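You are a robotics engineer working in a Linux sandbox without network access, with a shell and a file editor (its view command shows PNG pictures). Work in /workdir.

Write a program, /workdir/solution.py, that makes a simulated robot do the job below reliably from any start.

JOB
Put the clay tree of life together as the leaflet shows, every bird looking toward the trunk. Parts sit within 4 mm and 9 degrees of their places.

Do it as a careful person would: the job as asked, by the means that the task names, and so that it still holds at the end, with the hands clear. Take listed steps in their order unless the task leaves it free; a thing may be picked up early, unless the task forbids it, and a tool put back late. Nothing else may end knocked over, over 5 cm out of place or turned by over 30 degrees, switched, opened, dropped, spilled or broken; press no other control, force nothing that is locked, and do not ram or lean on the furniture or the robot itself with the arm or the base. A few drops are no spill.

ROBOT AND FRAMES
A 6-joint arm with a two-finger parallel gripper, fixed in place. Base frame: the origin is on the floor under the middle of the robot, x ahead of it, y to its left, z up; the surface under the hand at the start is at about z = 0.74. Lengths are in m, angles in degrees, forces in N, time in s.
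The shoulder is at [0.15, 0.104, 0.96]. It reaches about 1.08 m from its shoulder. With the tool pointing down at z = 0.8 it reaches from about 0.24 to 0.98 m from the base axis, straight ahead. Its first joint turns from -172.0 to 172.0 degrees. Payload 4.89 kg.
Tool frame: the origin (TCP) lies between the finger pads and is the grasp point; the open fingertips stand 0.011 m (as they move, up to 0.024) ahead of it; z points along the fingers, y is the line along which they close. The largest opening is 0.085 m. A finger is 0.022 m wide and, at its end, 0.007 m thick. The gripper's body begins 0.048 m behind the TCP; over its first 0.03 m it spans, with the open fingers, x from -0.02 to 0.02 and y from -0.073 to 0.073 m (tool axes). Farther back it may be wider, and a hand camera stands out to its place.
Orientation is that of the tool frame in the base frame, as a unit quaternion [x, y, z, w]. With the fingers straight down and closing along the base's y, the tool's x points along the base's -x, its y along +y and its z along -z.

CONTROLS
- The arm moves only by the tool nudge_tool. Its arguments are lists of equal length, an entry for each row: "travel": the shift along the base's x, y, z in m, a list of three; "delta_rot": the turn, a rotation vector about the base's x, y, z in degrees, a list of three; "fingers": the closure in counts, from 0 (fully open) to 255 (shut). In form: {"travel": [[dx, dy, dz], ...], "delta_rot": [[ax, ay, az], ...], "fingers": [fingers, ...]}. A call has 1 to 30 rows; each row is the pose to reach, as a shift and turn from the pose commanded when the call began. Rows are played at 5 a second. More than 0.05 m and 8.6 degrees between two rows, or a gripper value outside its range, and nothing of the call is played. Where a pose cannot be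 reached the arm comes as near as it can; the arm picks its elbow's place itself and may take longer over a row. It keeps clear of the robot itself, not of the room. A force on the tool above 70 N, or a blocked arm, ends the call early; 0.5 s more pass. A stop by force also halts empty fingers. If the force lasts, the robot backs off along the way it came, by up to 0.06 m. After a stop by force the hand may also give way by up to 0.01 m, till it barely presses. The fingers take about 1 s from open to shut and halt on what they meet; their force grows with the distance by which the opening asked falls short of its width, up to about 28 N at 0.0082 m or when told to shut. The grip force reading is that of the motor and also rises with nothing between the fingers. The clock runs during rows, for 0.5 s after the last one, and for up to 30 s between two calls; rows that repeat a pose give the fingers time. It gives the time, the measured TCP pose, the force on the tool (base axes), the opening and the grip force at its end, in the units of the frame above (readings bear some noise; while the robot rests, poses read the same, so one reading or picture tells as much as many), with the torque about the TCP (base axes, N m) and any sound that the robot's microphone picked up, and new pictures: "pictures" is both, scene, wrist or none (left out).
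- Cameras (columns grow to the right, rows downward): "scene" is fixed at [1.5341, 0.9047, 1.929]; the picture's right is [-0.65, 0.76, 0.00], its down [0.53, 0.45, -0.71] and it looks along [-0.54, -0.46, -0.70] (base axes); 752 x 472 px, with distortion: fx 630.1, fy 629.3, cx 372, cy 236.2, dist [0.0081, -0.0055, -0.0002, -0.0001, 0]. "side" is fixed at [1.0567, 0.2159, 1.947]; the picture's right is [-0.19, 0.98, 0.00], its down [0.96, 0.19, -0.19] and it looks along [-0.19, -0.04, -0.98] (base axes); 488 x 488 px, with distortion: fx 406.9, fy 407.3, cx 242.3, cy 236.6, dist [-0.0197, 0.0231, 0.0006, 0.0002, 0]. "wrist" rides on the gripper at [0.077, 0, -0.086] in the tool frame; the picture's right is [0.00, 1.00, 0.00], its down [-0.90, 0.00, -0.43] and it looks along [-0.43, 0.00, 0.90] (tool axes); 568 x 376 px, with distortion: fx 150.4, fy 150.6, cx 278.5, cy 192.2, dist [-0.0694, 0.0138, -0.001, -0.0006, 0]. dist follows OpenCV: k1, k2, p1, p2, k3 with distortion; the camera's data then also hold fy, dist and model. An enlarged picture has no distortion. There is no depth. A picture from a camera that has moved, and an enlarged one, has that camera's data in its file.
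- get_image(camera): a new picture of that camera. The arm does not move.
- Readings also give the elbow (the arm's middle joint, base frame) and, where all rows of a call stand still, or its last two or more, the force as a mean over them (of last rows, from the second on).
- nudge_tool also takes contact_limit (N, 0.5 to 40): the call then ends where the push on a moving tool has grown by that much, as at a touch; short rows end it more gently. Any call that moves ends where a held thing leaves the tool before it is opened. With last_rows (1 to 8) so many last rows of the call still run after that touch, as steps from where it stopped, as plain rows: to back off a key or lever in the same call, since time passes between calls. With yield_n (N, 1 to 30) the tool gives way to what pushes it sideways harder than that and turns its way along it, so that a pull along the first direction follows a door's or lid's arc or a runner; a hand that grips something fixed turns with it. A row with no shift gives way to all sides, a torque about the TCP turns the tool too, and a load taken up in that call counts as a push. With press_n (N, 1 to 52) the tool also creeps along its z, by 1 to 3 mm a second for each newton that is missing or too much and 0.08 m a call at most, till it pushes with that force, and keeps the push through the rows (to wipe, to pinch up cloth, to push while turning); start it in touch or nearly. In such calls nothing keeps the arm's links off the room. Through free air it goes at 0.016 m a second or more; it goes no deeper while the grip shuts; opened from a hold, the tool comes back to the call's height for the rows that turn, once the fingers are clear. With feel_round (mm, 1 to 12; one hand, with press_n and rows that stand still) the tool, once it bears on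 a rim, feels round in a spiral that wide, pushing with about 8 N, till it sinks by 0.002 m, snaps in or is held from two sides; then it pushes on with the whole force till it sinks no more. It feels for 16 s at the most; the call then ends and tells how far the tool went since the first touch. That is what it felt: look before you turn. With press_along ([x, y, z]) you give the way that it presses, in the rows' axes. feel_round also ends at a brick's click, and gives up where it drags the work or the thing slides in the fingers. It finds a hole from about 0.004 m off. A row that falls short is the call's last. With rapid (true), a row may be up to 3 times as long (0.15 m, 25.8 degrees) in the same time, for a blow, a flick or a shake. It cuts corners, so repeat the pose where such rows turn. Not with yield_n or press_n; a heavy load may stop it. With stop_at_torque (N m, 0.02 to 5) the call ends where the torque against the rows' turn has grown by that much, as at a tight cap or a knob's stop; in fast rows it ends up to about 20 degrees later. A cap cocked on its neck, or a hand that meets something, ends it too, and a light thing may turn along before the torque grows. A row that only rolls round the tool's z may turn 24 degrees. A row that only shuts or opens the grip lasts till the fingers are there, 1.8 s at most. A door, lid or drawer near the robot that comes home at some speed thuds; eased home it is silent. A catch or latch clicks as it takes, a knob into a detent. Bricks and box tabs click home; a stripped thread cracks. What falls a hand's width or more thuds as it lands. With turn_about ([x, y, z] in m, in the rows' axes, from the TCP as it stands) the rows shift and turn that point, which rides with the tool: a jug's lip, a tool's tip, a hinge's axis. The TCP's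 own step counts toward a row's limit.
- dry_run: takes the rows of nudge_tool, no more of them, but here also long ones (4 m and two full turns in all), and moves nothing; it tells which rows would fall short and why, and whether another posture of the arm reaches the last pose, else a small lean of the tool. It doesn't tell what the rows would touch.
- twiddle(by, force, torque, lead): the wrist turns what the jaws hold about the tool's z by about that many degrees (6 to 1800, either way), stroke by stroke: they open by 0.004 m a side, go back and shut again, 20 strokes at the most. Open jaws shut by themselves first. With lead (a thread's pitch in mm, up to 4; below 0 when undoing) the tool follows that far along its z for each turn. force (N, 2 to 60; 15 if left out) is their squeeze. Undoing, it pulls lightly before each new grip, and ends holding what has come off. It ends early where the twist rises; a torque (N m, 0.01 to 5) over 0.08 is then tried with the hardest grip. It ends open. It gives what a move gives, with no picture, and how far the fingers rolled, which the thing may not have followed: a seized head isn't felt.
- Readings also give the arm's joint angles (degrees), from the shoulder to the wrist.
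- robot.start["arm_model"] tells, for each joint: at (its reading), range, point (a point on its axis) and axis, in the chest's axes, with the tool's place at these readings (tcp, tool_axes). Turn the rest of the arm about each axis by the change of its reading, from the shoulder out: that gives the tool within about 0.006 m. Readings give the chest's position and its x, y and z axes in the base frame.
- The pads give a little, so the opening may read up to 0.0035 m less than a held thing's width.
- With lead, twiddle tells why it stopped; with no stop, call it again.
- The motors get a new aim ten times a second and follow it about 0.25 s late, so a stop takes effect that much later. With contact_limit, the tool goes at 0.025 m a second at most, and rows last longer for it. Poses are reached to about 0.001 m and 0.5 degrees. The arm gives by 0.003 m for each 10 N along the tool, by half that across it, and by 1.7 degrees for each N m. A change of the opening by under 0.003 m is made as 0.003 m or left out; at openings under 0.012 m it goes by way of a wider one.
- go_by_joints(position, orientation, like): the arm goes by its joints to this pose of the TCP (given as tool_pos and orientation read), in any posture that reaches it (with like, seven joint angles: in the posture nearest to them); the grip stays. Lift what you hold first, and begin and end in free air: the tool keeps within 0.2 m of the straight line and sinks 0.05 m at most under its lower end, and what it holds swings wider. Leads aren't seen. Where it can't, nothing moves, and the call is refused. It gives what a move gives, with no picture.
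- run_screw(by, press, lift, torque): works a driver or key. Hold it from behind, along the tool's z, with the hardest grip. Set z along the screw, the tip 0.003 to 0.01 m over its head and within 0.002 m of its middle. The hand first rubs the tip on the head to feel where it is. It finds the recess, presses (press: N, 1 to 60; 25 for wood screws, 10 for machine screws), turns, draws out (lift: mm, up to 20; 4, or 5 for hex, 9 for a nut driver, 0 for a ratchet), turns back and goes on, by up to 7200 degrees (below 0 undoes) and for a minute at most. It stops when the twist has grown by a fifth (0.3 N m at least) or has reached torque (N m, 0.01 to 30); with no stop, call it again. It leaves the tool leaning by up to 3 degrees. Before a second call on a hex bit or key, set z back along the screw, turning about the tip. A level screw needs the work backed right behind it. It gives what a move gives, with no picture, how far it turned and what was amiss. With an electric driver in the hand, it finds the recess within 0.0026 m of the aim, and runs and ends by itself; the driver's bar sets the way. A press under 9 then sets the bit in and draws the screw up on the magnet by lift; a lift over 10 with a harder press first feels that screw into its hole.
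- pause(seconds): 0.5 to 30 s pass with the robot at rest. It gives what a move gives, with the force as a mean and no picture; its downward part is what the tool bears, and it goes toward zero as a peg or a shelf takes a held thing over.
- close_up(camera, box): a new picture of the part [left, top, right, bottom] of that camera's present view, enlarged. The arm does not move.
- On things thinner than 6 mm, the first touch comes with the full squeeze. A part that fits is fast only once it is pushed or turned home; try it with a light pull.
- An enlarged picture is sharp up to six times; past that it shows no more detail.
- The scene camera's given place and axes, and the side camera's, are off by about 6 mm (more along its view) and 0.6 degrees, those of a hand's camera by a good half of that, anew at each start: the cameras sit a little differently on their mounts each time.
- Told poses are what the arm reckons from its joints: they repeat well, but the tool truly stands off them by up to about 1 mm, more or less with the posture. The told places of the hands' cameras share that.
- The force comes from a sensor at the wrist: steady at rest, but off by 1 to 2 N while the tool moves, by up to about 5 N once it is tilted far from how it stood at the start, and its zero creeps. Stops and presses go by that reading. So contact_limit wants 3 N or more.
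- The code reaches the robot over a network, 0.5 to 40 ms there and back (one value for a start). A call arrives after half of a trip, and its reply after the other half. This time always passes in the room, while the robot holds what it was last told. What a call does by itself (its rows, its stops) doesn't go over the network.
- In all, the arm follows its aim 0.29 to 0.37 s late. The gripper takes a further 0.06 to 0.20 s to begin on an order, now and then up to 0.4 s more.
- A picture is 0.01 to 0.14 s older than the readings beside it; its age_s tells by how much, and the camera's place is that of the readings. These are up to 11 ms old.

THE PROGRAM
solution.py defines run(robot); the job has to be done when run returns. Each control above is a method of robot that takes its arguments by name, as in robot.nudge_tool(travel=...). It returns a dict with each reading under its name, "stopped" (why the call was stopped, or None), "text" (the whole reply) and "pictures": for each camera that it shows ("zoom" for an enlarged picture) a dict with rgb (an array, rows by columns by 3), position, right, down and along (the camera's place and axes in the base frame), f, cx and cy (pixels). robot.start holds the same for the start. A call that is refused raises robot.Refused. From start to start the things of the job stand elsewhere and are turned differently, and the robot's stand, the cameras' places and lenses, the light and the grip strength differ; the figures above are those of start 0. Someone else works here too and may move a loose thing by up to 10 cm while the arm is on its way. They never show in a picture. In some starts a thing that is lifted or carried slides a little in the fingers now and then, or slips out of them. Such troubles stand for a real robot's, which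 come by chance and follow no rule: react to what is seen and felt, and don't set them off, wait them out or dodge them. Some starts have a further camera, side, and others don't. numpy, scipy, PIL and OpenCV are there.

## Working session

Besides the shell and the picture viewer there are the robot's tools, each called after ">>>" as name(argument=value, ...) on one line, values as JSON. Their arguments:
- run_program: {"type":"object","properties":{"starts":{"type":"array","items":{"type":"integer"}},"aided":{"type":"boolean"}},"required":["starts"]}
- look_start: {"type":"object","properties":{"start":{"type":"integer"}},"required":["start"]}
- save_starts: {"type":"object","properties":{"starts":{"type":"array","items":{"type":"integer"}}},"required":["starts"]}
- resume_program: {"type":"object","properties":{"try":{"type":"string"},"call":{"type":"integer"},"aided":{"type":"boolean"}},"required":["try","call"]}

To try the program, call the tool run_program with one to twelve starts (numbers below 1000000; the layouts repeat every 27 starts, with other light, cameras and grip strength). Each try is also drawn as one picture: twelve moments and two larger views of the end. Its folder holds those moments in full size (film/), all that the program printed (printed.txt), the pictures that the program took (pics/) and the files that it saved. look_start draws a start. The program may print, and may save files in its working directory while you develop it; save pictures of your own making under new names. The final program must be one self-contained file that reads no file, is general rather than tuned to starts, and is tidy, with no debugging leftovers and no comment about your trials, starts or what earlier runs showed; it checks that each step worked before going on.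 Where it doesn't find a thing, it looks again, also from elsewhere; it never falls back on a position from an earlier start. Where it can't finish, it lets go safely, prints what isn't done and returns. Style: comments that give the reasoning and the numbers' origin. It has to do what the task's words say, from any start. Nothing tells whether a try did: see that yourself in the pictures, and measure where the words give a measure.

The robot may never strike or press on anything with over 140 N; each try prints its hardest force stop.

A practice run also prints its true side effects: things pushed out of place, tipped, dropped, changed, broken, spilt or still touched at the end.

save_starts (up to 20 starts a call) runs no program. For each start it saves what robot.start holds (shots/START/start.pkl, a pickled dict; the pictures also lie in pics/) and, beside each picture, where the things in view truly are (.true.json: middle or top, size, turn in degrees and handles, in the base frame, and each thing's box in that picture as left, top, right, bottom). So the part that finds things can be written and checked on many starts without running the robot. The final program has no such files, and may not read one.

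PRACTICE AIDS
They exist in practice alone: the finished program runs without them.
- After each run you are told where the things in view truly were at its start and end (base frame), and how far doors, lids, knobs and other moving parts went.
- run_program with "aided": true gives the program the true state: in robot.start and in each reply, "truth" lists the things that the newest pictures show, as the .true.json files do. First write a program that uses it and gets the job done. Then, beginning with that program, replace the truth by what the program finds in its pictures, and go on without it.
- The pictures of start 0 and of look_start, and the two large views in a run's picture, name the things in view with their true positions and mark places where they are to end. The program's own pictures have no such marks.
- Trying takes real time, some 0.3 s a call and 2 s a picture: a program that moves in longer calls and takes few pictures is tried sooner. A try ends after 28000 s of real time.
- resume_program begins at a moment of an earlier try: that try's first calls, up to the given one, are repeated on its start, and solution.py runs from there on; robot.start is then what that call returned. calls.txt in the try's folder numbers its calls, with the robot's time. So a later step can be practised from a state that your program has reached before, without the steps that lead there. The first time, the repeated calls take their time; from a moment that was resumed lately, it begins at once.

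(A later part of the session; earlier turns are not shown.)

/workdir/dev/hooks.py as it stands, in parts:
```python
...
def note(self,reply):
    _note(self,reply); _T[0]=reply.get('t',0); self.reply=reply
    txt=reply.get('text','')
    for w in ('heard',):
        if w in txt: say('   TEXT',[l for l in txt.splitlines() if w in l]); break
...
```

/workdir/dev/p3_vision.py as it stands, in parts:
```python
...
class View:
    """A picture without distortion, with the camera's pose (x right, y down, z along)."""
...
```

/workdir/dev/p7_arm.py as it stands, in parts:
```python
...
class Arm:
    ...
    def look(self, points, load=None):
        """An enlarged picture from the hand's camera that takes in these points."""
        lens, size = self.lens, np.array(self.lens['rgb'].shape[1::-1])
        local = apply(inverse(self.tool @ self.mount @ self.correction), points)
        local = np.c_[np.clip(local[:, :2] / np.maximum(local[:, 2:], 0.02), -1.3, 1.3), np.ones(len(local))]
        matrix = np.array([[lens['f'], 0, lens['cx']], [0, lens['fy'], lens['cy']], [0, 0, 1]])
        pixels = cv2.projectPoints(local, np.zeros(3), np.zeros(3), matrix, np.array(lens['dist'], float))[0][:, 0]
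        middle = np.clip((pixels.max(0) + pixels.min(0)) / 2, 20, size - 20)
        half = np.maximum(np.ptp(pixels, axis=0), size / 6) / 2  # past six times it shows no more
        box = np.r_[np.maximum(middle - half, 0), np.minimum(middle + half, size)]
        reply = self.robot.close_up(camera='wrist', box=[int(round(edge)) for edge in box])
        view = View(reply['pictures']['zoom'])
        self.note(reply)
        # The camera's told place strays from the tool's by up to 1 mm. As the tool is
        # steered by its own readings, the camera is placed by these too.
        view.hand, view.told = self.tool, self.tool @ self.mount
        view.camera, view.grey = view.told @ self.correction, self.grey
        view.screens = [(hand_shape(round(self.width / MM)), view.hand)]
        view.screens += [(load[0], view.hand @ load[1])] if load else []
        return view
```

```bash
cd /workdir/dev; cat p5_scene.py
```

```text
# ---------------------------------------------------------------------------
# What is on the table, and finding it in pictures
# ---------------------------------------------------------------------------

class Thing:
    def __init__(self, kind, place):
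        self.kind, self.shape, self.place = kind, kind.shape, place
        self.slot = None  # where it sits on the tree, once it does
        self.doubtful = False  # whether it needs a closer look before it is taken
        self.views = []  # such closer looks
        self.shifts = 0  # how often it has been moved about on the board

    @property
    def centre(self):
        return apply(self.place, self.shape.centre)

    @property
    def tilt(self):
        return angle(self.place[:3, 2], Z)


def upright(place):
    """The pose with its z axis swung to the vertical."""
    return pose(place[:3, 3], rotation(swing(place[:3, 2], Z)) @ place[:3, :3])


def highest(results):
    """The best of some (merit, pose) pairs."""
    return max(results, key=lambda result: result[0], default=(0, None))


class Clues:
    """How much each pixel of a view speaks for (up to 1) or against (-0.5) each colour.
    A colour that the board or the table has too counts for little."""

    def __init__(self, view, screens):
        self.view = view
        hsv = to_hsv(view.rgb / view.grey)
        self.like = np.array([likeness(hsv, colour) for colour in range(len(COLOURS))])
        ground = self.like[[COLOUR_NAMES.index('board'), COLOUR_NAMES.index('wood')]].max(0)
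        self.votes = self.like * (1.5 - 0.7 * ground) - 0.5
        self.open = np.ones(ground.shape, bool)
        for shape, place in screens + view.screens:
            self.open &= ~view.silhouette(shape, place, 2)
        self.open[[0, -1]] = self.open[:, [0, -1]] = False

    def claim(self, shape, place):
        """Takes the pixels that a known thing explains out of the search."""
        own = self.like[np.unique(shape.colour[:-1])].max(0) > 0.2
        own = np.uint8(self.view.silhouette(shape, place, 2) & own)
        self.open &= cv2.dilate(own, np.ones((3, 3), np.uint8)) == 0  # with its blurred border

    def spots(self, colour, size, height):
        """(strength, pixel) of the blobs of a colour that are about `size` in radius."""
        view = self.view
        sigma = size / view.pixel_size(view.on_plane(view.size / 2, height)[0])
        shrink = max(sigma / 4, 1)
        paint = np.float32(np.maximum(self.votes[colour], 0) * self.open)
        paint = cv2.resize(paint, None, fx=1 / shrink, fy=1 / shrink, interpolation=cv2.INTER_AREA)
        blob = cv2.GaussianBlur(paint, (0, 0), sigma / shrink) - cv2.GaussianBlur(paint, (0, 0), 2.5 * sigma / shrink)
        rows, columns = np.nonzero((blob == cv2.dilate(blob, np.ones((9, 9), np.uint8))) & (blob > 0.03))
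        return [(blob[r, c], (np.array([c, r]) + 0.5) * shrink) for r, c in zip(rows, columns)]

    def tally(self, shape, place, shifts):
        """For each shift of the shape: the mean vote for its colours, and the share of it in sight."""
        view, centre = self.view, apply(place, shape.centre)
        if not view.inside(view.project(centre), -0.7 * shape.radius / view.pixel_size(centre)):
            return np.zeros((2, len(shifts)))
        box = view.project(apply(place, shape.points[::9]))
        low, high = box.min(0), box.max(0) + 1
        pixels = pixel_grid(low, high, np.sqrt(np.prod(high - low)) / 22).reshape(-1, 2)
        colour = shape.cast(place, view.eye, view.rays(pixels))[1]
        at = pixels[colour >= 0] + (view.project(centre + shifts) - view.project(centre))[:, None]
        x, y = np.moveaxis(np.clip(np.round(at), 0, view.size - 1).astype(int), -1, 0)
        seen = self.open[y, x]
        return np.array([(self.votes[colour[colour >= 0], y, x] * seen).sum(1), seen.sum(1)]) / max(x.shape[1], 1)


def colour_match(shape, place, clues, reach=0.0):
    """The best mean vote within `reach` of a pose, and the pose that gets it."""
    steps = np.linspace(-reach, reach, 13 if reach else 1)
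    shifts = np.array([(x, y, 0) for x in steps for y in steps])
    votes, seen = sum(c.tally(shape, place, shifts) for c in clues)
    score = votes / np.maximum(seen, 0.8)
    return score.max(), shifted(place, shifts[score.argmax()])


@functools.lru_cache(None)
def attitudes(kind, standing):
    """The ways in which a part may stand or lie, in steps of about 10 mm at its rim."""
    step = min(20, np.degrees(10 * MM / kind.shape.radius))
    if standing:
        return [turn(Z, spin) for spin in np.arange(0, kind.symmetry or step, step)]
    points = kind.shape.points - kind.shape.points.mean(0)
    rests = [turn(X, 180)] if kind.name == 'cup' else []
    for spin in np.arange(0, kind.symmetry or 1, 180 if 'bough' in kind.name else 45):
        # On its side it comes to rest where its middle is lowest.
        leans = [turn(X, lean) @ turn(Z, spin) for lean in range(70, 112, 3)]
        rests.append(max(leans, key=lambda lean: apply(lean, points)[:, 2].min()))
    return [turn(Z, yaw) @ rest for rest in rests for yaw in np.arange(0, 360, step)]


class Scene:
    def __init__(self, board):
        self.board, self.leaflet, self.things = board, None, []
        self.held = None  # the thing in the fingers, which is not among the things meanwhile
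        self.phantoms = []  # chance matches that a closer look did not bear out

    @property
    def level(self):
        return self.board[2, 3]

    @property
    def foot(self):
        return next((thing for thing in self.things if thing.kind.name == 'foot'), None)

    def over_board(self, points, inset=0.0):
        return np.all(abs(apply(inverse(self.board), points)[..., :2]) < BOARD_HALF - inset, -1)

    def ground(self, points, inset=0.0):
        return self.level - BOARD_THICKNESS * ~self.over_board(points, inset)

    def rested(self, shape, place):
        """The pose raised or lowered until the shape touches the board or the table."""
        points = apply(place, shape.points)
        return shifted(place, -Z * (points[:, 2] - self.ground(points, 2 * MM)).min())

    def screens(self):
        return [] if self.leaflet is None else [(LEAFLET, self.leaflet)]

    def shapes(self, *skip):
        """(shape, pose) of everything that stands on the board or the table."""
        return ([(t.shape, t.place) for t in self.things if t not in skip] + self.screens()
                + [(shape, self.board @ place) for shape, place in FITTINGS])

    def later(self, gone, new=()):
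        """A scene as it would be without some things and with others."""
        scene = copy.copy(self)
        scene.things = [thing for thing in self.things if thing not in gone] + list(new)
        return scene

    def loose(self, kind=None):
        return [t for t in self.things if t.slot is None and t.kind.holds and kind in (None, t.kind)]

    def neighbours(self, things):
        """The other loose things within the hand's span of these, the nearest first."""
        def distance(other):
            points = apply(other.place, other.shape.points[::9])
            return min(np.linalg.norm(points - thing.centre, axis=1).min() for thing in things)

        return sorted((t for t in self.loose() if t not in things and distance(t) < 0.075), key=distance)

    def settle(self, shape, place, views, others, spans, standing):
        """Fits a thing that rests on the ground, which fixes its distance from the camera."""
        for span in spans:
            prior = self.rested(shape, upright(place) if standing else place)
            info = trust((20, 20, 0.3), (0.2, 0.2, 20)) if standing else trust((20, 20, 1.5), 15)
            found = fit(shape, prior if standing else place, views, others, (span,), prior, info)
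            place = found.place
        return found

    def judge(self, shape, place, clues, others, spans, standing):
        """(merit, pose) after a fit. The merit adds up matching edges and colours: a true
        part gets about 0.8 to 1.4, a chance match under 0.7."""
        found = self.settle(shape, place, [c.view for c in clues], others, spans, standing)
        centre = apply(found.place, shape.centre)
        for thing in self.things:  # two things cannot fill the same space
            if np.linalg.norm(apply(thing.place, thing.shape.points) - centre, axis=1).min() < 5 * MM:
                return 0, None
        edges = found.agreement * min(1, found.count / 120)
        return edges + colour_match(shape, found.place, clues)[0] / 2, found.place

    def identify(self, kind, guesses, clues, standing):
        """The best (merit, pose) near the guessed poses. Colours narrow them down for the fit."""
        shape, others = kind.shape, self.shapes()
        ranked = [colour_match(shape, guess, clues, max(12 * MM, kind.spot)) for guess in guesses]
        ranked.sort(key=lambda r: -r[0])
        spans = (shape.radius / MM / 25 + 2, 3, 2)
        best = highest(self.judge(shape, place, clues, others, spans, standing)
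                       for score, place in ranked[:3 if standing else 6] if score > max(0.12, ranked[0][0] - 0.15))
        if standing and 0.3 < best[0] < 1 and kind.name != 'foot':  # perhaps it leans on something
            leaning = self.judge(shape, best[1], clues, others, (8, 6, 4, 3, 2), False)
            best = leaning if leaning[0] > best[0] + 0.15 else best
        return best

    def guesses(self, kind, colour, view, pixel, standing):
        """Poses in which a part shows the middle of its patch of this colour at the pixel."""
        shape = kind.shape
        patch = np.vstack([points for points, c in zip(shape.skins, shape.colour) if c == colour]).mean(0)
        for attitude in attitudes(kind, standing):
            offset, lowest = apply(attitude, patch), apply(attitude, shape.points[::3])[:, 2].min()
            for level in (self.level, self.level - BOARD_THICKNESS):
                place = shifted(attitude, view.on_plane(pixel, level - lowest + offset[2])[0] - offset)
                centre = apply(place, shape.centre)
                if level in (self.ground(centre, 15 * MM), self.ground(centre, -10 * MM)):
                    yield place

    def seeds(self, kind, clues, near):
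        """The strongest spots of a part's key colours that lie on the table, no two together."""
        height = self.level + kind.shape.centre[2] * 0.7
        spots = [(strength, colour, c.view, pixel) for c in clues for colour in kind.keys
                 for strength, pixel in c.spots(colour, kind.spot, height)]
        seeds, taken = [], []
        for _, colour, view, pixel in sorted(spots, key=lambda s: -s[0]):
            point = view.on_plane(pixel, height)[0]
            x, y = apply(inverse(self.board), point)[:2]
            on_table = abs(x) < 0.7 and -0.2 < y < 0.4 and (kind.name != 'foot' or self.over_board(point))
            if near is not None and np.linalg.norm((point - near)[:2]) > kind.shape.radius + 25 * MM:
                continue
            if on_table and all(np.linalg.norm(point - other) > 2 * kind.spot + 4 * MM for other in taken):
                seeds.append((colour, view, pixel))
                taken.append(point)
        return seeds[:3 + 3 * len(kind.keys)]

    def find_one(self, kind, clues, near=None):
        """The best (merit, pose) of a kind among the unclaimed pixels. Most parts stand,
        so other attitudes are tried only if no spot is a good standing one."""
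        seeds, best = self.seeds(kind, clues, near), (0, None)
        for standing in (True, False)[:1 if kind.name == 'foot' else 2]:
            for seed in seeds[:None if standing else 5]:
                found = self.identify(kind, list(self.guesses(kind, *seed, standing)), clues, standing)
                best = highest([best, found])
                if best[0] > 1.15:
                    break
            if best[0] > 1 and angle(best[1][:3, 2], Z) < 2:
                break
        return best

    def clues(self, views):
        """Clues in which the known things have claimed their pixels."""
        clues = [Clues(view, self.screens()) for view in views]
        for thing, c in itertools.product(self.things + self.phantoms, clues):
            c.claim(thing.shape, thing.place)
        return clues

    def missing(self):
        known = [thing.kind for thing in self.things + [self.held] if thing]
        return [kind for kind in KINDS.values() for _ in range(kind.count - known.count(kind))]

    def search(self, views, kinds):
        """Adds a part of each of these kinds, if one can be seen in the views."""
        clues = self.clues(views)
        for kind in kinds:
            merit, place = self.find_one(kind, clues)
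            if merit > 0.68:
                thing = Thing(kind, place)
                # One view cannot tell the attitude of a part that lies, nor its level at the board's edge.
                thing.doubtful = merit < 0.8 or thing.tilt > 2 or not self.over_board(place[:3, 3], 8 * MM)
                self.things.append(thing)
                for c in clues:
                    c.claim(kind.shape, place)

    def drop_vanished(self, views):
        """Forgets the loose things whose places are in sight and show other colours."""
        clues = [Clues(view, self.screens()) for view in views]
        for thing, c in itertools.product([t for t in self.things if t.slot], clues):
            c.open &= ~c.view.silhouette(thing.shape, thing.place)
        for thing in self.loose():
            seen = sum(c.tally(thing.shape, thing.place, np.zeros((1, 3)))[1, 0] for c in clues)
            edges = fit(thing.shape, thing.place, views, self.shapes(thing), (2,), info=trust(1, 2)).agreement
            if seen > 0.5 and edges + colour_match(thing.shape, thing.place, clues, 1.5 * MM)[0] / 2 < 0.65:
                self.things.remove(thing)

    def has_stranger(self, view, point):
        """Whether something coloured is on the board near a point where nothing should be."""
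        hsv = to_hsv(view.rgb / view.grey)
        odd = (hsv[..., 1] > 0.3) & (hsv[..., 2] > 0.2) & view.silhouette(HAND_ROOM, pose(point))
        odd &= view.silhouette(BOARD, self.board) & ~view.silhouette(BOARD_RIM, self.board)
        pixel = view.pixel_size(point)
        for shape, place in self.shapes() + view.screens:
            odd &= ~view.silhouette(shape, place, 5 * MM / pixel + 2)
        odd = cv2.morphologyEx(np.uint8(odd), cv2.MORPH_OPEN, np.ones((3, 3), np.uint8))
        return odd.sum() * (pixel / MM) ** 2 > 80  # mm^2; the least part shows about 150


def find_board(views, level):
    """The board's rough pose, or None: the rectangle that is grey inside and not around it,
    on a map of the table's plane with 6 mm cells."""
    cell, half = 6 * MM, 190
    grid = pixel_grid((-half, -half), (half + 1, half + 1), 1) * cell + (0.5, 0)
    points = np.dstack([grid, np.full(grid.shape[:2], level)])
    total, weight = np.zeros((2,) + grid.shape[:2], np.float32)
    for view in views:
        pixels = view.project(points)
        hsv = to_hsv(view.sample(pixels))
        seen = view.inside(pixels, 2) & (hsv[..., 2] > 0.35)
        total += seen * np.clip((0.24 - hsv[..., 1]) / 0.06, -1, 1)
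        weight += seen
    grey, size = total / np.maximum(weight, 1), np.int32(np.round(2 * BOARD_HALF / cell))

    def best_at(yaw):
        matrix = cv2.getRotationMatrix2D((half, half), float(yaw), 1)
        turned = cv2.warpAffine(grey, matrix, grey.shape)
        inner, outer = (cv2.boxFilter(turned, -1, tuple(size + extra), normalize=False) for extra in (0, 8))
        score = inner / size.prod() - (outer - inner) / ((size + 8).prod() - size.prod())
        row, column = np.unravel_index(score.argmax(), score.shape)
        middle = (cv2.invertAffineTransform(matrix) @ (column, row, 1) - half) * cell + (0.5, 0)
        return score.max(), pose((*middle, level)) @ turn(Z, yaw)

    score, board = highest(best_at(yaw) for yaw in np.arange(0, 180, 1.5))
    if score < 0.9:  # 2 would be a perfect match
        return None
    return board @ turn(Z, 180 * (board[:2, 1] @ board[:2, 3] > 0))  # with y toward the robot


def board_grey(views, board):
    return np.median(np.vstack([view.rgb[view.silhouette(BOARD, board)] for view in views]), 0).astype(np.float32)


def find_leaflet(views, board):
    """The best fit of the leaflet along the board's near edge."""
    info = trust((50, 20, 0.3), (0.05, 0.05, 3), board)
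    fits = [fit(LEAFLET, board @ pose((x, 0.197, -0.009)), views, (), (25, 12, 5), info=info)
            for x in np.arange(-0.2, 0.21, 0.04)]
    return max(fits, key=lambda found: found.agreement)


def tenon_direction(foot, views):
    """The foot's leaves repeat every 30 degrees. Of these six ways, the tenon lies in the
    one whose edges and creases show the strongest shading."""
    probe = Shape(tenon('clay', 0, 43, 18, 12, 16) + block('wood', (-8, -5, 58), (8, 5, 59.05)))

    def shading(place):
        steps = []
        for view in views:
            found = outline(view, probe, place, view.screens)
            if found is not None:
                pixels, normals = found[:2]
                near, far = view.sample(np.array([pixels - 2 * normals, pixels + 2 * normals]))
                steps.append(np.minimum(abs(near - far).sum(1), 0.4).mean())
        return sum(steps)

    return max((foot @ turn(Z, spin) for spin in range(0, 180, 30)), key=shading)
```

```bash
cd /workdir/dev; cat p3_vision.py p2a_colours.py; cat make.py t_plan.py
```

```text
# ---------------------------------------------------------------------------
# Pictures
# ---------------------------------------------------------------------------

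def likeness(hsv, colour):
    """How well pixels (hue, saturation, value) match a named colour, 0 to 1."""
    hue, spread, s_low, s_high, v_low, v_high = np.moveaxis(COLOUR_TABLE[colour], -1, 0)
    h, s, v = np.moveaxis(hsv, -1, 0)
    miss = ((np.maximum(abs(wrap(h - hue)) - spread, 0) / 4) ** 2
            + (np.maximum(np.maximum(s_low - s, s - s_high), 0) / 0.05) ** 2
            + (np.maximum(np.maximum(v_low - v, v - v_high), 0) / 0.1) ** 2)
    return np.exp(-miss / 2)


class View:
    """A picture without distortion, with the camera's pose (x right, y down, z along)."""

    def __init__(self, picture):
        self.rgb = picture['rgb']
        self.f, self.centre = picture['f'], np.array([picture['cx'], picture['cy']])
        if 'dist' in picture:
            lens = lambda fy: np.array([[self.f, 0, picture['cx']], [0, fy, picture['cy']], [0, 0, 1]])
            self.rgb = cv2.undistort(self.rgb, lens(picture['fy']), np.array(picture['dist']), None, lens(self.f))
        axes = Rotation.from_matrix(np.c_[picture['right'], picture['down'], picture['along']]).as_matrix()
        self.told = pose(picture['position'], axes)
        self.camera = self.told
        self.size = np.array(self.rgb.shape[1::-1])
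        self.grey = np.full(3, 160, np.float32)  # the board's colour in this picture
        self.hand = None  # the tool's pose, for a picture of the hand's camera
        self.screens = []  # (shape, pose) of the hand and its load, which hide things

    @property
    def eye(self):
        return self.camera[:3, 3]

    def project(self, points):
        local = apply(inverse(self.camera), points)
        return self.f * local[..., :2] / np.maximum(local[..., 2:], 1e-3) + self.centre

    def rays(self, pixels):
        flat = (np.reshape(pixels, (-1, 2)) - self.centre) / self.f
        return unit(np.c_[flat, np.ones(len(flat))]) @ self.camera[:3, :3].T

    def inside(self, pixels, border=0):
        return np.all((pixels >= border) & (pixels <= self.size - 1 - border), -1)

    def pixel_size(self, point):
        return apply(inverse(self.camera), point)[..., 2] / self.f

    def sample(self, pixels):
        """Colours at a 2D array of pixels, as multiples of the board's grey."""
        colours = cv2.remap(self.rgb, pixels.astype(np.float32), None, cv2.INTER_LINEAR,
                            borderMode=cv2.BORDER_REPLICATE)
        return colours / self.grey

    def on_plane(self, pixels, height):
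        """The points at a height that are seen at these pixels."""
        rays = self.rays(pixels)
        return self.eye + rays * ((height - self.eye[2]) / np.minimum(rays[:, 2:], -0.05))

    def silhouette(self, shape, place, border=0):
        """The pixels that a shape covers, grown by a border (pixels)."""
        mask = np.zeros(self.rgb.shape[:2], np.uint8)
        for points in shape.skins:
            points = apply(place, points)
            points = points[(points - self.eye) @ self.camera[:3, 2] > 10 * MM]
            if len(points) > 2:
                cv2.fillConvexPoly(mask, cv2.convexHull(np.int32(np.round(self.project(points)))), 1)
        return cv2.dilate(mask, np.ones((2 * int(border) + 1,) * 2, np.uint8)) > 0

    def covered(self, rays, depth, others):
        """Which rays meet one of the other (shape, pose) pairs before `depth`."""
        hidden = np.zeros(len(rays), bool)
        for shape, place in others:
            offset = apply(place, shape.centre) - self.eye
            near = offset @ offset - (rays @ offset) ** 2 < shape.radius ** 2
            if near.any():
                hidden[near] |= shape.cast(place, self.eye, rays[near])[0] < depth[near]
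        return hidden


def to_hsv(colours):
    return cv2.cvtColor(colours.astype(np.float32), cv2.COLOR_RGB2HSV)


def pixel_grid(low, high, step):
    return np.stack(np.meshgrid(np.arange(low[0], high[0], step), np.arange(low[1], high[1], step)), -1)


# ---------------------------------------------------------------------------
# Fitting a shape's pose to the edges in pictures
# ---------------------------------------------------------------------------

RING = np.array([(np.cos(a), np.sin(a)) for a in np.arange(12) * np.pi / 6 + 0.2])


def outline(view, shape, place, others, cells=90):
    """Where a view should show borders between colours: pixels, normals, the colours
    on the near and on the far side, and the points on the shape."""
    def cast(pixels):
        return shape.cast(place, view.eye, view.rays(pixels))

    box = view.project(apply(place, shape.points[::5]))
    low, high = np.maximum(box.min(0) - 8, 2), np.minimum(box.max(0) + 8, view.size - 2)
    if np.any(high - low < 8):
        return None
    step = max(np.sqrt(np.prod(high - low)) / cells, 1.0)
    grid = pixel_grid(low, high, step)
    colour = cast(grid)[1].reshape(grid.shape[:2])
    across, down = colour[:, :-1] != colour[:, 1:], colour[:-1] != colour[1:]
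    a, b = np.r_[grid[:, :-1][across], grid[:-1][down]], np.r_[grid[:, 1:][across], grid[1:][down]]
    first = np.r_[colour[:, :-1][across], colour[:-1][down]]
    if len(a) < 8:
        return None
    some = np.unique(np.linspace(0, len(a) - 1, 600).astype(int))
    a, b, first = a[some], b[some], first[some]
    for _ in range(4):
        middle = (a + b) / 2
        same = (cast(middle)[1] == first)[:, None]
        a, b = np.where(same, middle, a), np.where(same, b, middle)
    (depth_a, colour_a), (depth_b, colour_b) = cast(a), cast(b)
    a_near = depth_a < depth_b
    near, far = np.where(a_near, colour_a, colour_b), np.where(a_near, colour_b, colour_a)
    pixels, depth = (a + b) / 2, np.minimum(depth_a, depth_b)
    # A ring of rays gives the border's normal and weeds out corners and slivers.
    around = cast(pixels[:, None] + RING * np.clip(step, 1.5, 2.5))[1].reshape(len(pixels), -1)
    is_near, is_far = around == near[:, None], around == far[:, None]
    normals = (is_far * 1.0 - is_near) @ RING
    keep = (np.linalg.norm(normals, axis=1) > 6.8) & ((is_near | is_far).all(1))
    normals = unit(normals)
    for side in (-3, 3):
        keep &= ~view.covered(view.rays(pixels + side * normals), depth + MM, others)
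    if keep.sum() < 8:
        return None
    points = view.eye + view.rays(pixels) * depth[:, None]
    return pixels[keep], normals[keep], near[keep], far[keep], points[keep]


def find_edges(view, pixels, normals, near, far, span):
    """Along each normal, the offset (pixels) and quality of the step from the near
    colour to the far one. A colour of -1 stands for any background."""
    step = max(0.5, span / 16)
    side = max(int(round(2.0 / step)), 1)
    along = np.arange(-span - 2 * side * step, span + 2.01 * side * step, step)
    line = pixels[:, None] + normals[:, None] * along[:, None]
    tangent = normals[:, None, ::-1] * (1, -1)
    colours = sum(view.sample(line + k * tangent) for k in (-1, 0, 1)) / 3
    hsv = to_hsv(colours)
    like_near = likeness(hsv, near[:, None])
    tinted = COLOUR_TABLE[near, 1] < 180
    like_far = np.where(far[:, None] >= 0, likeness(hsv, far[:, None]), 1 - 0.7 * like_near * tinted[:, None])
    # Changes of tint count double: shadows change only the brightness.
    colours = 2 * colours - colours.mean(2, keepdims=True)
    colours = cv2.GaussianBlur(colours, (0, 1), 0.7 / step)
    slope = np.linalg.norm(np.gradient(colours, step, axis=1), axis=2)
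    fits = (0.08 + np.roll(like_near, side, 1)) * (0.08 + np.roll(like_far, -side, 1))
    peak = (slope >= np.roll(slope, 1, 1)) & (slope > np.roll(slope, -1, 1)) & (abs(along) <= span)
    quality = peak * fits * slope / (slope + 0.05) * (slope > 0.015) * view.inside(line, 1)
    best = np.clip(np.argmax(quality / (1 + (along / span) ** 2), 1), 1, len(along) - 2)
    rows = np.arange(len(best))
    before, at, after = (slope[rows, best + k] for k in (-1, 0, 1))
    fine = np.clip((after - before) / np.maximum(2 * (2 * at - before - after), 1e-9), -0.5, 0.5)
    return along[best] + fine * step, quality[rows, best]


class Edges:
    """Edges found in one view. Each spans a plane with the eye, in which its point of the
    shape has to lie: so the pose follows from distances between points and planes."""

    def __init__(self, view, shape, place, others, span):
        self.view, self.count = view, 0
        found = outline(view, shape, place, others)
        if found is None:
            return
        pixels, normals, near, far, points = found
        self.pixel = np.maximum(view.pixel_size(points), 1e-5)
        span = float(np.clip(span / np.median(self.pixel), 2.5, 40))
        offset, self.quality = find_edges(view, pixels, normals, near, far, span)
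        seen = pixels + normals * offset[:, None]
        self.planes = unit(np.cross(view.rays(seen), view.rays(seen + normals[:, ::-1] * (1, -1))))
        self.local = apply(inverse(place), points)
        self.span, self.count = span * self.pixel, len(pixels)

    def misses(self, place):
        points = apply(place, self.local)
        return points, ((points - self.view.eye) * self.planes).sum(1)

    def weights(self, miss, tight):
        """Tukey weights. An edge is good to half a pixel or 0.15 mm, and as errors run
        along whole borders a view counts as no more than 40 separate edges."""
        noise = np.maximum(0.5 * self.pixel, 0.15 * MM)
        cut = np.maximum(self.span * tight, 3 * noise)
        robust = np.maximum(1 - (miss / cut) ** 2, 0) ** 2
        return robust * np.minimum(self.quality / 0.5, 1) / noise ** 2 * min(1, 40 / self.count)

    def agreeing(self, place):
        close = abs(self.misses(place)[1]) < np.maximum(1.2 * self.pixel, 0.4 * MM)
        return np.sum(close & (self.quality > 0.12))


def moved(place, step):
    """A pose after a shift (m) and a turn about its own origin (radians), in base axes."""
    return pose(place[:3, 3] + step[:3], rotation(np.degrees(step[3:])) @ place[:3, :3])


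def difference(a, b):
    return np.r_[a[:3, 3] - b[:3, 3], np.radians(rotation_vector(a[:3, :3] @ b[:3, :3].T))]


def trust(shift, tilt, axes=np.eye(3)):
    """The information matrix of a belief good to `shift` (mm) along, and `tilt` (degrees)
    about, the given axes."""
    frame = np.kron(np.eye(2), axes[:3, :3])
    spread = np.r_[np.ones(3) * shift * MM, np.radians(np.ones(3) * tilt)]
    return frame @ np.diag(spread ** -2) @ frame.T


class Fit:
    def __init__(self, place, info, agreement, count):
        self.place, self.info, self.agreement, self.count = place, info, agreement, count


def fit(shape, place, views, others=(), spans=(4, 2, 1), prior=None, info=None):
    """Refines a pose, searching ever closer (spans, mm) round the outline. `prior` and
    `info` hold what is known beforehand. `agreement` is the share of edges that match."""
    prior = place if prior is None else prior
    info = trust(20, 15) if info is None else info
    found, total = [], info
    for span in spans:
        found = [Edges(v, shape, place, list(others) + v.screens, span * MM) for v in views]
        found = [e for e in found if e.count]
        for tight in (1.5, 1.0, 0.6, 0.4, 0.3):
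            total, pull = info.copy(), info @ difference(prior, place)
            for edges in found:
                points, miss = edges.misses(place)
                rows = np.c_[edges.planes, np.cross(points - place[:3, 3], edges.planes)]
                weighted = rows.T * edges.weights(miss, tight)
                total += weighted @ rows
                pull -= weighted @ miss
            place = moved(place, np.linalg.solve(total, pull))
    count = sum(e.count for e in found)
    return Fit(place, total, sum(e.agreeing(place) for e in found) / max(count, 1), count)


def calibrate(shape, place, views, correction):
    """Fits one thing and the error of the hand camera's mount to many views of that thing.
    The mount is told to about 4 mm (more along the view) and 0.4 degrees: that is the prior."""
    for span in (6, 4, 2, 1):
        for view in views:
            view.camera = view.told @ correction
        found = [Edges(v, shape, place, v.screens, span * MM) for v in views]
        found = [e for e in found if e.count]
        seen = [e.planes @ e.view.camera[:3, :3] for e in found]
        for tight in (1.5, 1.0, 0.6, 0.4, 0.3):
            total = np.zeros((12, 12))
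            total[:6, :6], total[6:, 6:] = trust(50, (0.1, 0.1, 20)), trust((4, 4, 10), 0.4)
            error = np.r_[0, 0, 0, np.radians(swing(place[:3, 2], Z)), difference(np.eye(4), correction)]
            pull = total @ error
            for edges, planes in zip(found, seen):
                view = edges.view
                view.camera = view.told @ correction
                edges.planes = planes @ view.camera[:3, :3].T
                points, miss = edges.misses(place)
                rows = np.c_[edges.planes, np.cross(points - place[:3, 3], edges.planes), -planes,
                             -np.cross(points - view.eye, edges.planes) @ view.camera[:3, :3]]
                weighted = rows.T * edges.weights(miss, tight)
                total += weighted @ rows
                pull -= weighted @ miss
            step = np.linalg.solve(total, pull)
            place, correction = moved(place, step[:6]), correction @ moved(np.eye(4), step[6:])
    for view in views:
        view.camera = view.told @ correction
    return place, correction


# ---------------------------------------------------------------------------
# The paints: hue and its half width (degrees), saturation from and to, value
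# from and to. They are taken relative to the grey board, which cancels the
# camera's exposure and colour cast.
# ---------------------------------------------------------------------------

COLOURS = {
    'blue': (229, 10, 0.35, 1, 0.15, 2), 'pink': (329, 12, 0.35, 1, 0.25, 2),
    'orange': (23, 5, 0.58, 1, 0.35, 2), 'yellow': (44, 8, 0.55, 1, 0.3, 2),
    'teal': (188, 10, 0.3, 1, 0.15, 2), 'red': (359, 7, 0.42, 1, 0.25, 2),
    'purple': (268, 11, 0.28, 1, 0.2, 2), 'stem': (107, 15, 0.28, 1, 0.12, 2),
    'bough': (133, 15, 0.24, 1, 0.12, 2), 'leaf': (93, 12, 0.3, 1, 0.2, 2),
    'clay': (21, 5, 0.33, 0.68, 0.35, 2), 'wax': (42, 14, 0.12, 0.35, 0.45, 2),
    'white': (0, 180, 0, 0.12, 0.8, 2), 'steel': (0, 180, 0, 0.16, 0.45, 1.05),
    'hole': (188, 25, 0.25, 1, 0, 0.45), 'wood': (29, 5, 0.38, 0.6, 0.4, 1.6),
    'board': (0, 180, 0, 0.04, 0.5, 1.1), 'black': (0, 180, 0, 0.3, 0, 0.6),
}
COLOUR_NAMES = list(COLOURS)
COLOUR_TABLE = np.array(list(COLOURS.values()), np.float32)
import sys
from devlib import src
parts=['p1_geom.py','p2a_colours.py','p2_shapes.py','p3_vision.py','p4_body.py','p5_scene.py','p6_plan.py','p7_arm.py','p8_job.py']
import os
if os.path.exists('p0_head.py'): parts.insert(0,'p0_head.py')
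text=''.join(open(p).read() for p in parts+sys.argv[1:])
compile(text,'solution.py','exec'); open('/workdir/solution.py','w').write(text); print(text.count('\n'),'lines')
from core import *
SH=np.array([0.06,0,0.96])
rng=np.random.default_rng(0); worst=0
for _ in range(200):
    a=np.array([0,10,82,0,0,0])+rng.uniform(-1,1,6)*(100,60,55,60,60,160)
    p=Posture(tool_at(a,SH),SH)
    if p.valid: worst=max(worst,abs(p.angles-a).max()) if abs(p.angles-a).max()<5 else worst
print('fk/ik',worst)
D={**pickle.load(open('sa.pkl','rb')),**pickle.load(open('sb.pkl','rb'))}
def early(sc,steps,now):
    for t in sc.loose():
        mine=[s for s in steps if s.kind is t.kind and s.thing is None][-1]
        extra=[Thing(s.kind,s.seat()) for s in steps[:steps.index(mine)] if s.thing is None]
        if Planner(sc.later([u for u in sc.loose() if u is not t],extra),SH,t).grasp_cost(4)>Planner(sc.later([u for u in sc.loose() if u is not t]),SH,t).grasp_cost(3)+1:
            t0=time.time();P=Planner(sc,SH,t); m=P.onto_board() or (t.tilt>30 and P.turned_over_board())
            print('EARLY',t.kind.name,round(t.tilt),m and (round(m.cost,1),m.grasp.azimuth,m.grasp.pitch,m.grasp.width,m.grasp.manner,np.round(apply(inverse(sc.board),m.goal[:3,3]),2)),round(time.time()-t0,1))
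            if m: t.place=m.goal
for s in map(int,sys.argv[1:]):
    b,lf,th=D[s]; sc=Scene(b); sc.leaflet=lf; sc.things=[Thing(KINDS[k],p) for k,p in th]
    root=Slot('foot',None,0,0,0); root.thing=sc.things[0]; root.thing.slot=root
    print('--- layout',s)
    steps=leaflet_steps(root)
    for slot in steps:
        t0=time.time(); log=[]
        for attempt in range(4):
            if attempt==0 and 'trunk' in slot.kind.name: early(sc,steps,slot)
            ms=[m for m in (Planner(sc,SH,t).onto_tree(slot) for t in sc.loose(slot.kind)) if m]
            if ms:
                m=min(ms,key=lambda m:m.cost); g=m.grasp
                log.append(f'TREE c={m.cost:.1f} az={g.azimuth} p={g.pitch} w={g.width*1000:.0f} roll {Posture(m.thing.place@g.tool,SH).angles[5]:.0f}>{Posture(m.goal@g.tool,SH).angles[5]:.0f}')
                m.thing.place=slot.seat(); m.thing.slot=slot; slot.thing=m.thing; break
            ms=[m for m in (Planner(sc,SH,t).onto_board() for t in sc.loose(slot.kind)) if m]; tag='BOARD'
            if not ms:
                ms=[m for m in (Planner(sc,SH,t).turned_over_board() for t in sc.loose(slot.kind) if t.tilt>30) if m]; tag='TURN'
            if not ms: log.append('STUCK'); break
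            m=min(ms,key=lambda m:m.cost); g=m.grasp
            log.append(f'{tag} c={m.cost:.1f} az={g.azimuth} p={g.pitch} w={g.width*1000:.0f} m={g.manner} tilt={m.thing.tilt:.0f} r={np.linalg.norm((m.thing.centre-SH)[:2]):.2f}')
            m.thing.place=m.goal
        if slot.thing is None:
            t=sc.loose(slot.kind)[0]; log.append(str(np.round(apply(inverse(b),t.centre),3))); t.place=slot.seat(); t.slot=slot; slot.thing=t
        print(f'{slot.kind.name:14s} {time.time()-t0:5.1f}s',' | '.join(log))
```

>>> run_program(starts=[5,7,1,9])

```text
start 5: the program ran to its end; ended at 4 s after 3 calls; force stops 0; side effects: none; picture: runs/012_start5/film.png
truly, at the start (base frame, m): tree foot middle [0.692, 0.237, 0.781], turned 91.0 degrees; short trunk piece middle [0.726, -0.012, 0.783], turned 78.0 degrees; long bough middle [0.612, -0.019, 0.775], turned 91.0 degrees; clay flower middle [0.867, 0.02, 0.774], turned -45.0 degrees; clay bird middle [0.795, -0.027, 0.772], turned 55.0 degrees; candle cup middle [0.861, -0.074, 0.767], turned -55.0 degrees; short candle middle [0.817, 0.193, 0.785], turned 91.0 degrees; clay flower middle [0.676, -0.048, 0.774], turned 81.0 degrees; clay bird middle [0.683, -0.099, 0.772], turned 151.0 degrees; candle cup middle [0.84, 0.103, 0.767], turned 171.0 degrees; short candle middle [0.816, 0.283, 0.785], turned 91.0 degrees; tall trunk piece middle [0.796, 0.584, 0.791], turned 62.0 degrees; short bough middle [0.608, 0.461, 0.775], turned 91.0 degrees; clay flower middle [0.873, 0.212, 0.774], turned -39.0 degrees; clay bird middle [0.713, 0.422, 0.772], turned 145.0 degrees; clay flower middle [0.882, 0.309, 0.774], turned -96.0 degrees
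truly, at the end (base frame, m): tree foot middle [0.692, 0.237, 0.781], turned 91.0 degrees; short trunk piece middle [0.726, -0.012, 0.783], turned 78.0 degrees; long bough middle [0.612, -0.019, 0.775], turned 91.0 degrees; clay flower middle [0.867, 0.02, 0.774], turned -45.0 degrees; clay bird middle [0.795, -0.027, 0.772], turned 55.0 degrees; candle cup middle [0.861, -0.074, 0.767], turned -55.0 degrees; short candle middle [0.817, 0.193, 0.785], turned 91.0 degrees; clay flower middle [0.676, -0.048, 0.774], turned 81.0 degrees; clay bird middle [0.683, -0.099, 0.772], turned 151.0 degrees; candle cup middle [0.84, 0.103, 0.767], turned 171.0 degrees; short candle middle [0.816, 0.283, 0.785], turned 91.0 degrees; tall trunk piece middle [0.796, 0.584, 0.791], turned 62.0 degrees; short bough middle [0.608, 0.461, 0.775], turned 91.0 degrees; clay flower middle [0.873, 0.212, 0.774], turned -39.0 degrees; clay bird middle [0.713, 0.422, 0.772], turned 145.0 degrees; clay flower middle [0.882, 0.309, 0.774], turned -96.0 degrees
Traceback (most recent call last):
  File "solution.py", line 2151, in run
    try: _run(robot)
         ~~~~^^^^^^^
  File "solution.py", line 2051, in run
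    job.build()
    ~~~~~~~~~^^
  File "solution.py", line 2017, in build
    self.first_survey()
    ~~~~~~~~~~~~~~~~~^^
  File "solution.py", line 1643, in first_survey
    views = self.overview(round_)
  File "solution.py", line 1597, in overview
    self.look_from(apply(board, (x, y, 0)), 0.43, heading(board[:3, 0]) + azimuth, zenith,
    ~~~~~~~~~~~~~~^^^^^^^^^^^^^^^^^^^^^^^^^^^^^^^^^^^^^^^^^^^^^^^^^^^^^^^^^^^^^^^^^^^^^^^^
  File "solution.py", line 1584, in look_from
    return [arm.look(points, self.load)]
            ~~~~~~~~^^^^^^^^^^^^^^^^^^^
  File "solution.py", line 2080, in look
    v=_look(self,points,load); v.n=len(LOG['views']); J=JOB[0]; S=J.scene
  File "solution.py", line 1503, in look
    self.note(reply)
    ~~~~~~~~~^^^^^^^
  File "solution.py", line 2073, in note
    _note(self,reply); _T[0]=reply.get('t',0); self.reply=reply
    ~~~~~^^^^^^^^^^^^
  File "solution.py", line 1435, in note
    self.tool = pose(reply['tool_pos'], Rotation.from_quat(reply['orientation']).as_matrix())
                     ~~~~~^^^^^^^^^^^^
KeyError: 'tool_pos'

start 7: the program ran to its end; ended at 5 s after 3 calls; force stops 0; side effects: none; picture: runs/012_start7/film.png
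truly, at the start (base frame, m): tree foot middle [0.635, 0.13, 0.781], turned 89.0 degrees; short trunk piece middle [0.711, -0.133, 0.783], turned 5.0 degrees; long bough middle [0.548, -0.123, 0.775], turned 89.0 degrees; clay flower middle [0.598, -0.091, 0.774], turned 1.0 degrees; clay bird middle [0.804, -0.155, 0.772], turned 127.0 degrees; candle cup middle [0.799, 0.058, 0.767], turned -148.0 degrees; short candle middle [0.759, 0.083, 0.785], turned 89.0 degrees; clay flower middle [0.594, -0.185, 0.774], turned -180.0 degrees; clay bird middle [0.648, -0.195, 0.772], turned 105.0 degrees; candle cup middle [0.795, 0.268, 0.767], turned 113.0 degrees; short candle middle [0.761, 0.173, 0.785], turned 89.0 degrees; tall trunk piece middle [0.816, 0.155, 0.791], turned -23.0 degrees; short bough middle [0.558, 0.357, 0.775], turned 89.0 degrees; clay flower middle [0.515, 0.237, 0.774], turned 91.0 degrees; clay bird middle [0.525, 0.118, 0.772], turned -85.0 degrees; clay flower middle [0.732, 0.44, 0.774], turned 177.0 degrees
truly, at the end (base frame, m): tree foot middle [0.635, 0.13, 0.781], turned 89.0 degrees; short trunk piece middle [0.711, -0.133, 0.783], turned 5.0 degrees; long bough middle [0.548, -0.123, 0.775], turned 89.0 degrees; clay flower middle [0.598, -0.091, 0.774], turned 1.0 degrees; clay bird middle [0.804, -0.155, 0.772], turned 127.0 degrees; candle cup middle [0.799, 0.058, 0.767], turned -148.0 degrees; short candle middle [0.759, 0.083, 0.785], turned 89.0 degrees; clay flower middle [0.594, -0.185, 0.774], turned -180.0 degrees; clay bird middle [0.648, -0.195, 0.772], turned 105.0 degrees; candle cup middle [0.795, 0.268, 0.767], turned 113.0 degrees; short candle middle [0.761, 0.173, 0.785], turned 89.0 degrees; tall trunk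 piece middle [0.816, 0.155, 0.791], turned -23.0 degrees; short bough middle [0.558, 0.357, 0.775], turned 89.0 degrees; clay flower middle [0.515, 0.237, 0.774], turned 91.0 degrees; clay bird middle [0.525, 0.118, 0.772], turned -85.0 degrees; clay flower middle [0.732, 0.44, 0.774], turned 177.0 degrees
Traceback (most recent call last):
  File "solution.py", line 2151, in run
    try: _run(robot)
         ~~~~^^^^^^^
  File "solution.py", line 2051, in run
    job.build()
    ~~~~~~~~~^^
  File "solution.py", line 2017, in build
    self.first_survey()
    ~~~~~~~~~~~~~~~~~^^
  File "solution.py", line 1643, in first_survey
    views = self.overview(round_)
  File "solution.py", line 1597, in overview
    self.look_from(apply(board, (x, y, 0)), 0.43, heading(board[:3, 0]) + azimuth, zenith,
    ~~~~~~~~~~~~~~^^^^^^^^^^^^^^^^^^^^^^^^^^^^^^^^^^^^^^^^^^^^^^^^^^^^^^^^^^^^^^^^^^^^^^^^
  File "solution.py", line 1584, in look_from
    return [arm.look(points, self.load)]
            ~~~~~~~~^^^^^^^^^^^^^^^^^^^
  File "solution.py", line 2080, in look
    v=_look(self,points,load); v.n=len(LOG['views']); J=JOB[0]; S=J.scene
  File "solution.py", line 1503, in look
    self.note(reply)
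    ~~~~~~~~~^^^^^^^
  File "solution.py", line 2073, in note
    _note(self,reply); _T[0]=reply.get('t',0); self.reply=reply
    ~~~~~^^^^^^^^^^^^
  File "solution.py", line 1435, in note
    self.tool = pose(reply['tool_pos'], Rotation.from_quat(reply['orientation']).as_matrix())
                     ~~~~~^^^^^^^^^^^^
KeyError: 'tool_pos'

start 1: the program ran to its end; ended at 4 s after 3 calls; force stops 0; side effects: none; picture: runs/012_start1/film.png
truly, at the start (base frame, m): tree foot middle [0.635, 0.123, 0.781], turned 89.0 degrees; short trunk piece middle [0.68, 0.292, 0.783], turned -60.0 degrees; long bough middle [0.55, -0.131, 0.775], turned 89.0 degrees; clay flower middle [0.829, 0.028, 0.774], turned -77.0 degrees; clay bird middle [0.791, -0.022, 0.772], turned 97.0 degrees; candle cup middle [0.783, -0.131, 0.767], turned 104.0 degrees; short candle middle [0.76, 0.076, 0.785], turned 89.0 degrees; clay flower middle [0.769, -0.206, 0.774], turned -120.0 degrees; clay bird middle [0.62, -0.219, 0.772], turned 31.0 degrees; candle cup middle [0.632, 0.0, 0.767], turned -78.0 degrees; short candle middle [0.761, 0.166, 0.785], turned 89.0 degrees; tall trunk piece middle [0.609, 0.378, 0.791], turned 168.0 degrees; short bough middle [0.557, 0.349, 0.775], turned 89.0 degrees; clay flower middle [0.784, 0.342, 0.774], turned 125.0 degrees; clay bird middle [0.532, 0.183, 0.772], turned 1.0 degrees; clay flower middle [0.773, 0.413, 0.774], turned 157.0 degrees
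truly, at the end (base frame, m): tree foot middle [0.635, 0.123, 0.781], turned 89.0 degrees; short trunk piece middle [0.68, 0.292, 0.783], turned -60.0 degrees; long bough middle [0.55, -0.131, 0.775], turned 89.0 degrees; clay flower middle [0.829, 0.028, 0.774], turned -77.0 degrees; clay bird middle [0.791, -0.022, 0.772], turned 97.0 degrees; candle cup middle [0.783, -0.131, 0.767], turned 104.0 degrees; short candle middle [0.76, 0.076, 0.785], turned 89.0 degrees; clay flower middle [0.769, -0.206, 0.774], turned -120.0 degrees; clay bird middle [0.62, -0.219, 0.772], turned 31.0 degrees; candle cup middle [0.632, 0.0, 0.767], turned -78.0 degrees; short candle middle [0.761, 0.166, 0.785], turned 89.0 degrees; tall trunk piece middle [0.609, 0.378, 0.791], turned 168.0 degrees; short bough middle [0.557, 0.349, 0.775], turned 89.0 degrees; clay flower middle [0.784, 0.342, 0.774], turned 125.0 degrees; clay bird middle [0.532, 0.183, 0.772], turned 1.0 degrees; clay flower middle [0.773, 0.413, 0.774], turned 157.0 degrees
Traceback (most recent call last):
  File "solution.py", line 2151, in run
    try: _run(robot)
         ~~~~^^^^^^^
  File "solution.py", line 2051, in run
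    job.build()
    ~~~~~~~~~^^
  File "solution.py", line 2017, in build
    self.first_survey()
    ~~~~~~~~~~~~~~~~~^^
  File "solution.py", line 1643, in first_survey
    views = self.overview(round_)
  File "solution.py", line 1597, in overview
    self.look_from(apply(board, (x, y, 0)), 0.43, heading(board[:3, 0]) + azimuth, zenith,
    ~~~~~~~~~~~~~~^^^^^^^^^^^^^^^^^^^^^^^^^^^^^^^^^^^^^^^^^^^^^^^^^^^^^^^^^^^^^^^^^^^^^^^^
  File "solution.py", line 1584, in look_from
    return [arm.look(points, self.load)]
            ~~~~~~~~^^^^^^^^^^^^^^^^^^^
  File "solution.py", line 2080, in look
    v=_look(self,points,load); v.n=len(LOG['views']); J=JOB[0]; S=J.scene
  File "solution.py", line 1503, in look
    self.note(reply)
    ~~~~~~~~~^^^^^^^
  File "solution.py", line 2073, in note
    _note(self,reply); _T[0]=reply.get('t',0); self.reply=reply
    ~~~~~^^^^^^^^^^^^
  File "solution.py", line 1435, in note
    self.tool = pose(reply['tool_pos'], Rotation.from_quat(reply['orientation']).as_matrix())
                     ~~~~~^^^^^^^^^^^^
KeyError: 'tool_pos'

start 9: the program ran to its end; ended at 5 s after 3 calls; force stops 0; side effects: none; picture: runs/012_start9/film.png
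truly, at the start (base frame, m): tree foot middle [0.635, 0.238, 0.781], turned 91.0 degrees; short trunk piece middle [0.643, 0.113, 0.783], turned 91.0 degrees; long bough middle [0.559, -0.019, 0.775], turned 91.0 degrees; clay flower middle [0.766, 0.076, 0.774], turned -136.0 degrees; clay bird middle [0.755, -0.002, 0.772], turned -31.0 degrees; candle cup middle [0.701, 0.083, 0.767], turned 42.0 degrees; short candle middle [0.761, 0.196, 0.785], turned 91.0 degrees; clay flower middle [0.771, -0.073, 0.774], turned 172.0 degrees; clay bird middle [0.635, -0.091, 0.772], turned 110.0 degrees; candle cup middle [0.739, 0.525, 0.767], turned 89.0 degrees; short candle middle [0.759, 0.286, 0.785], turned 91.0 degrees; tall trunk piece middle [0.533, 0.198, 0.791], turned -96.0 degrees; short bough middle [0.547, 0.461, 0.775], turned 91.0 degrees; clay flower middle [0.815, 0.167, 0.774], turned -66.0 degrees; clay bird middle [0.749, 0.578, 0.772], turned -38.0 degrees; clay flower middle [0.621, 0.542, 0.774], turned 80.0 degrees
truly, at the end (base frame, m): tree foot middle [0.635, 0.238, 0.781], turned 91.0 degrees; short trunk piece middle [0.643, 0.113, 0.783], turned 91.0 degrees; long bough middle [0.559, -0.019, 0.775], turned 91.0 degrees; clay flower middle [0.766, 0.076, 0.774], turned -136.0 degrees; clay bird middle [0.755, -0.002, 0.772], turned -31.0 degrees; candle cup middle [0.701, 0.083, 0.767], turned 42.0 degrees; short candle middle [0.761, 0.196, 0.785], turned 91.0 degrees; clay flower middle [0.771, -0.073, 0.774], turned 172.0 degrees; clay bird middle [0.635, -0.091, 0.772], turned 110.0 degrees; candle cup middle [0.739, 0.525, 0.767], turned 89.0 degrees; short candle middle [0.759, 0.286, 0.785], turned 91.0 degrees; tall trunk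 piece middle [0.533, 0.198, 0.791], turned -96.0 degrees; short bough middle [0.547, 0.461, 0.775], turned 91.0 degrees; clay flower middle [0.815, 0.167, 0.774], turned -66.0 degrees; clay bird middle [0.749, 0.578, 0.772], turned -38.0 degrees; clay flower middle [0.621, 0.542, 0.774], turned 80.0 degrees
Traceback (most recent call last):
  File "solution.py", line 2151, in run
    try: _run(robot)
         ~~~~^^^^^^^
  File "solution.py", line 2051, in run
    job.build()
    ~~~~~~~~~^^
  File "solution.py", line 2017, in build
    self.first_survey()
    ~~~~~~~~~~~~~~~~~^^
  File "solution.py", line 1643, in first_survey
    views = self.overview(round_)
  File "solution.py", line 1597, in overview
    self.look_from(apply(board, (x, y, 0)), 0.43, heading(board[:3, 0]) + azimuth, zenith,
    ~~~~~~~~~~~~~~^^^^^^^^^^^^^^^^^^^^^^^^^^^^^^^^^^^^^^^^^^^^^^^^^^^^^^^^^^^^^^^^^^^^^^^^
  File "solution.py", line 1584, in look_from
    return [arm.look(points, self.load)]
            ~~~~~~~~^^^^^^^^^^^^^^^^^^^
  File "solution.py", line 2080, in look
    v=_look(self,points,load); v.n=len(LOG['views']); J=JOB[0]; S=J.scene
  File "solution.py", line 1503, in look
    self.note(reply)
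    ~~~~~~~~~^^^^^^^
  File "solution.py", line 2073, in note
    _note(self,reply); _T[0]=reply.get('t',0); self.reply=reply
    ~~~~~^^^^^^^^^^^^
  File "solution.py", line 1435, in note
    self.tool = pose(reply['tool_pos'], Rotation.from_quat(reply['orientation']).as_matrix())
                     ~~~~~^^^^^^^^^^^^
KeyError: 'tool_pos'
```

```bash
cd /workdir/dev; ls bak; grep -n "def look" -A28 bak/p7_arm.py | tail -22; cat ../runs/012_start5/calls.txt; ls ../runs/012_start5 ../runs/012_start5/pics; cat ../runs/012_start5/pics/*zoom*.json | head -60; grep -n "hand\b\|'tool'" a5.py a6.py | head -20
```

```text
hooks.py
p1_geom.py
p2_shapes.py
p2a_colours.py
p3_vision.py
p4_body.py
p5_scene.py
p6_plan.py
p7_arm.py
p8_job.py
82:    def look(self, points, load=None):
83-        """An enlarged picture from the hand's camera that takes in these points."""
84-        lens, size = self.lens, np.array(self.lens['rgb'].shape[1::-1])
85-        local = apply(inverse(self.tool @ self.mount @ self.correction), points)
86-        local = np.c_[np.clip(local[:, :2] / np.maximum(local[:, 2:], 0.02), -1.3, 1.3), np.ones(len(local))]
87-        matrix = np.array([[lens['f'], 0, lens['cx']], [0, lens['fy'], lens['cy']], [0, 0, 1]])
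88-        pixels = cv2.projectPoints(local, np.zeros(3), np.zeros(3), matrix, np.array(lens['dist'], float))[0][:, 0]
89-        middle = np.clip((pixels.max(0) + pixels.min(0)) / 2, 20, size - 20)
90-        half = np.maximum(np.ptp(pixels, axis=0), size / 6) / 2  # past six times it shows no more
91-        box = np.r_[np.maximum(middle - half, 0), np.minimum(middle + half, size)]
92-        view = View(self.robot.close_up(camera='wrist', box=[int(round(edge)) for edge in box])['pictures']['zoom'])
93-        view.camera, view.hand, view.grey = view.told @ self.correction, view.told @ inverse(self.mount), self.grey
94-        view.screens = [(hand_shape(round(self.width / MM)), view.hand)]
95-        view.screens += [(load[0], view.hand @ load[1])] if load else []
96-        return view
1 1.9 s nudge_tool
2 4.4 s nudge_tool
3 4.4 s close_up
../runs/012_start5:
calls.txt
film
film.png
log.txt
pics
printed.txt
solution.py
views.pkl

../runs/012_start5/pics:
000_scene.json
000_scene.png
000_side.json
000_side.png
000_wrist.json
000_wrist.png
003_zoom.json
003_zoom.png
{"position": [0.6231, -0.1203, 1.1675], "right": [0.0025, 1.0, 0.0004], "down": [0.9235, -0.0026, 0.3837], "along": [0.3837, -0.0006, -0.9235], "f": 340.7, "cx": 283.6, "cy": 272.3, "age_s": 0.033}a5.py:20:        print(f'v{n:3d} {d["tag"]:9s} {slot.kind.name:13s} cam {"in " if v.hand[:3,0]@out<0 else "out"} gap {gap*1000:4.1f}',s)
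a6.py:19:        out.append((s[0]-s[2],f'{run[4:]} v{n} {d["tag"][4:]} {slot.kind.name} {"in" if v.hand[:3,0]@o<0 else "out"} g{gap*1000:.1f} {s[0]:.2f}/{s[1]} {s[2]:.2f}'))
```

```bash
cd /workdir/dev; python - <<'E'
s=open('p7_arm.py').read()
s=s.replace("""        reply = self.robot.close_up(camera='wrist', box=[int(round(edge)) for edge in box])
        view = View(reply['pictures']['zoom'])
        self.note(reply)
""","""        view = View(self.robot.close_up(camera='wrist', box=[int(round(edge)) for edge in box])['pictures']['zoom'])
""")
open('p7_arm.py','w').write(s)
E
python make.py hooks.py
export OMP_NUM_THREADS=1 OPENBLAS_NUM_THREADS=1
(timeout 1500 python -u t_plan.py 8 > /tmp/p8.txt 2>&1 &) ; sleep 1
```

```text
2153 lines
```

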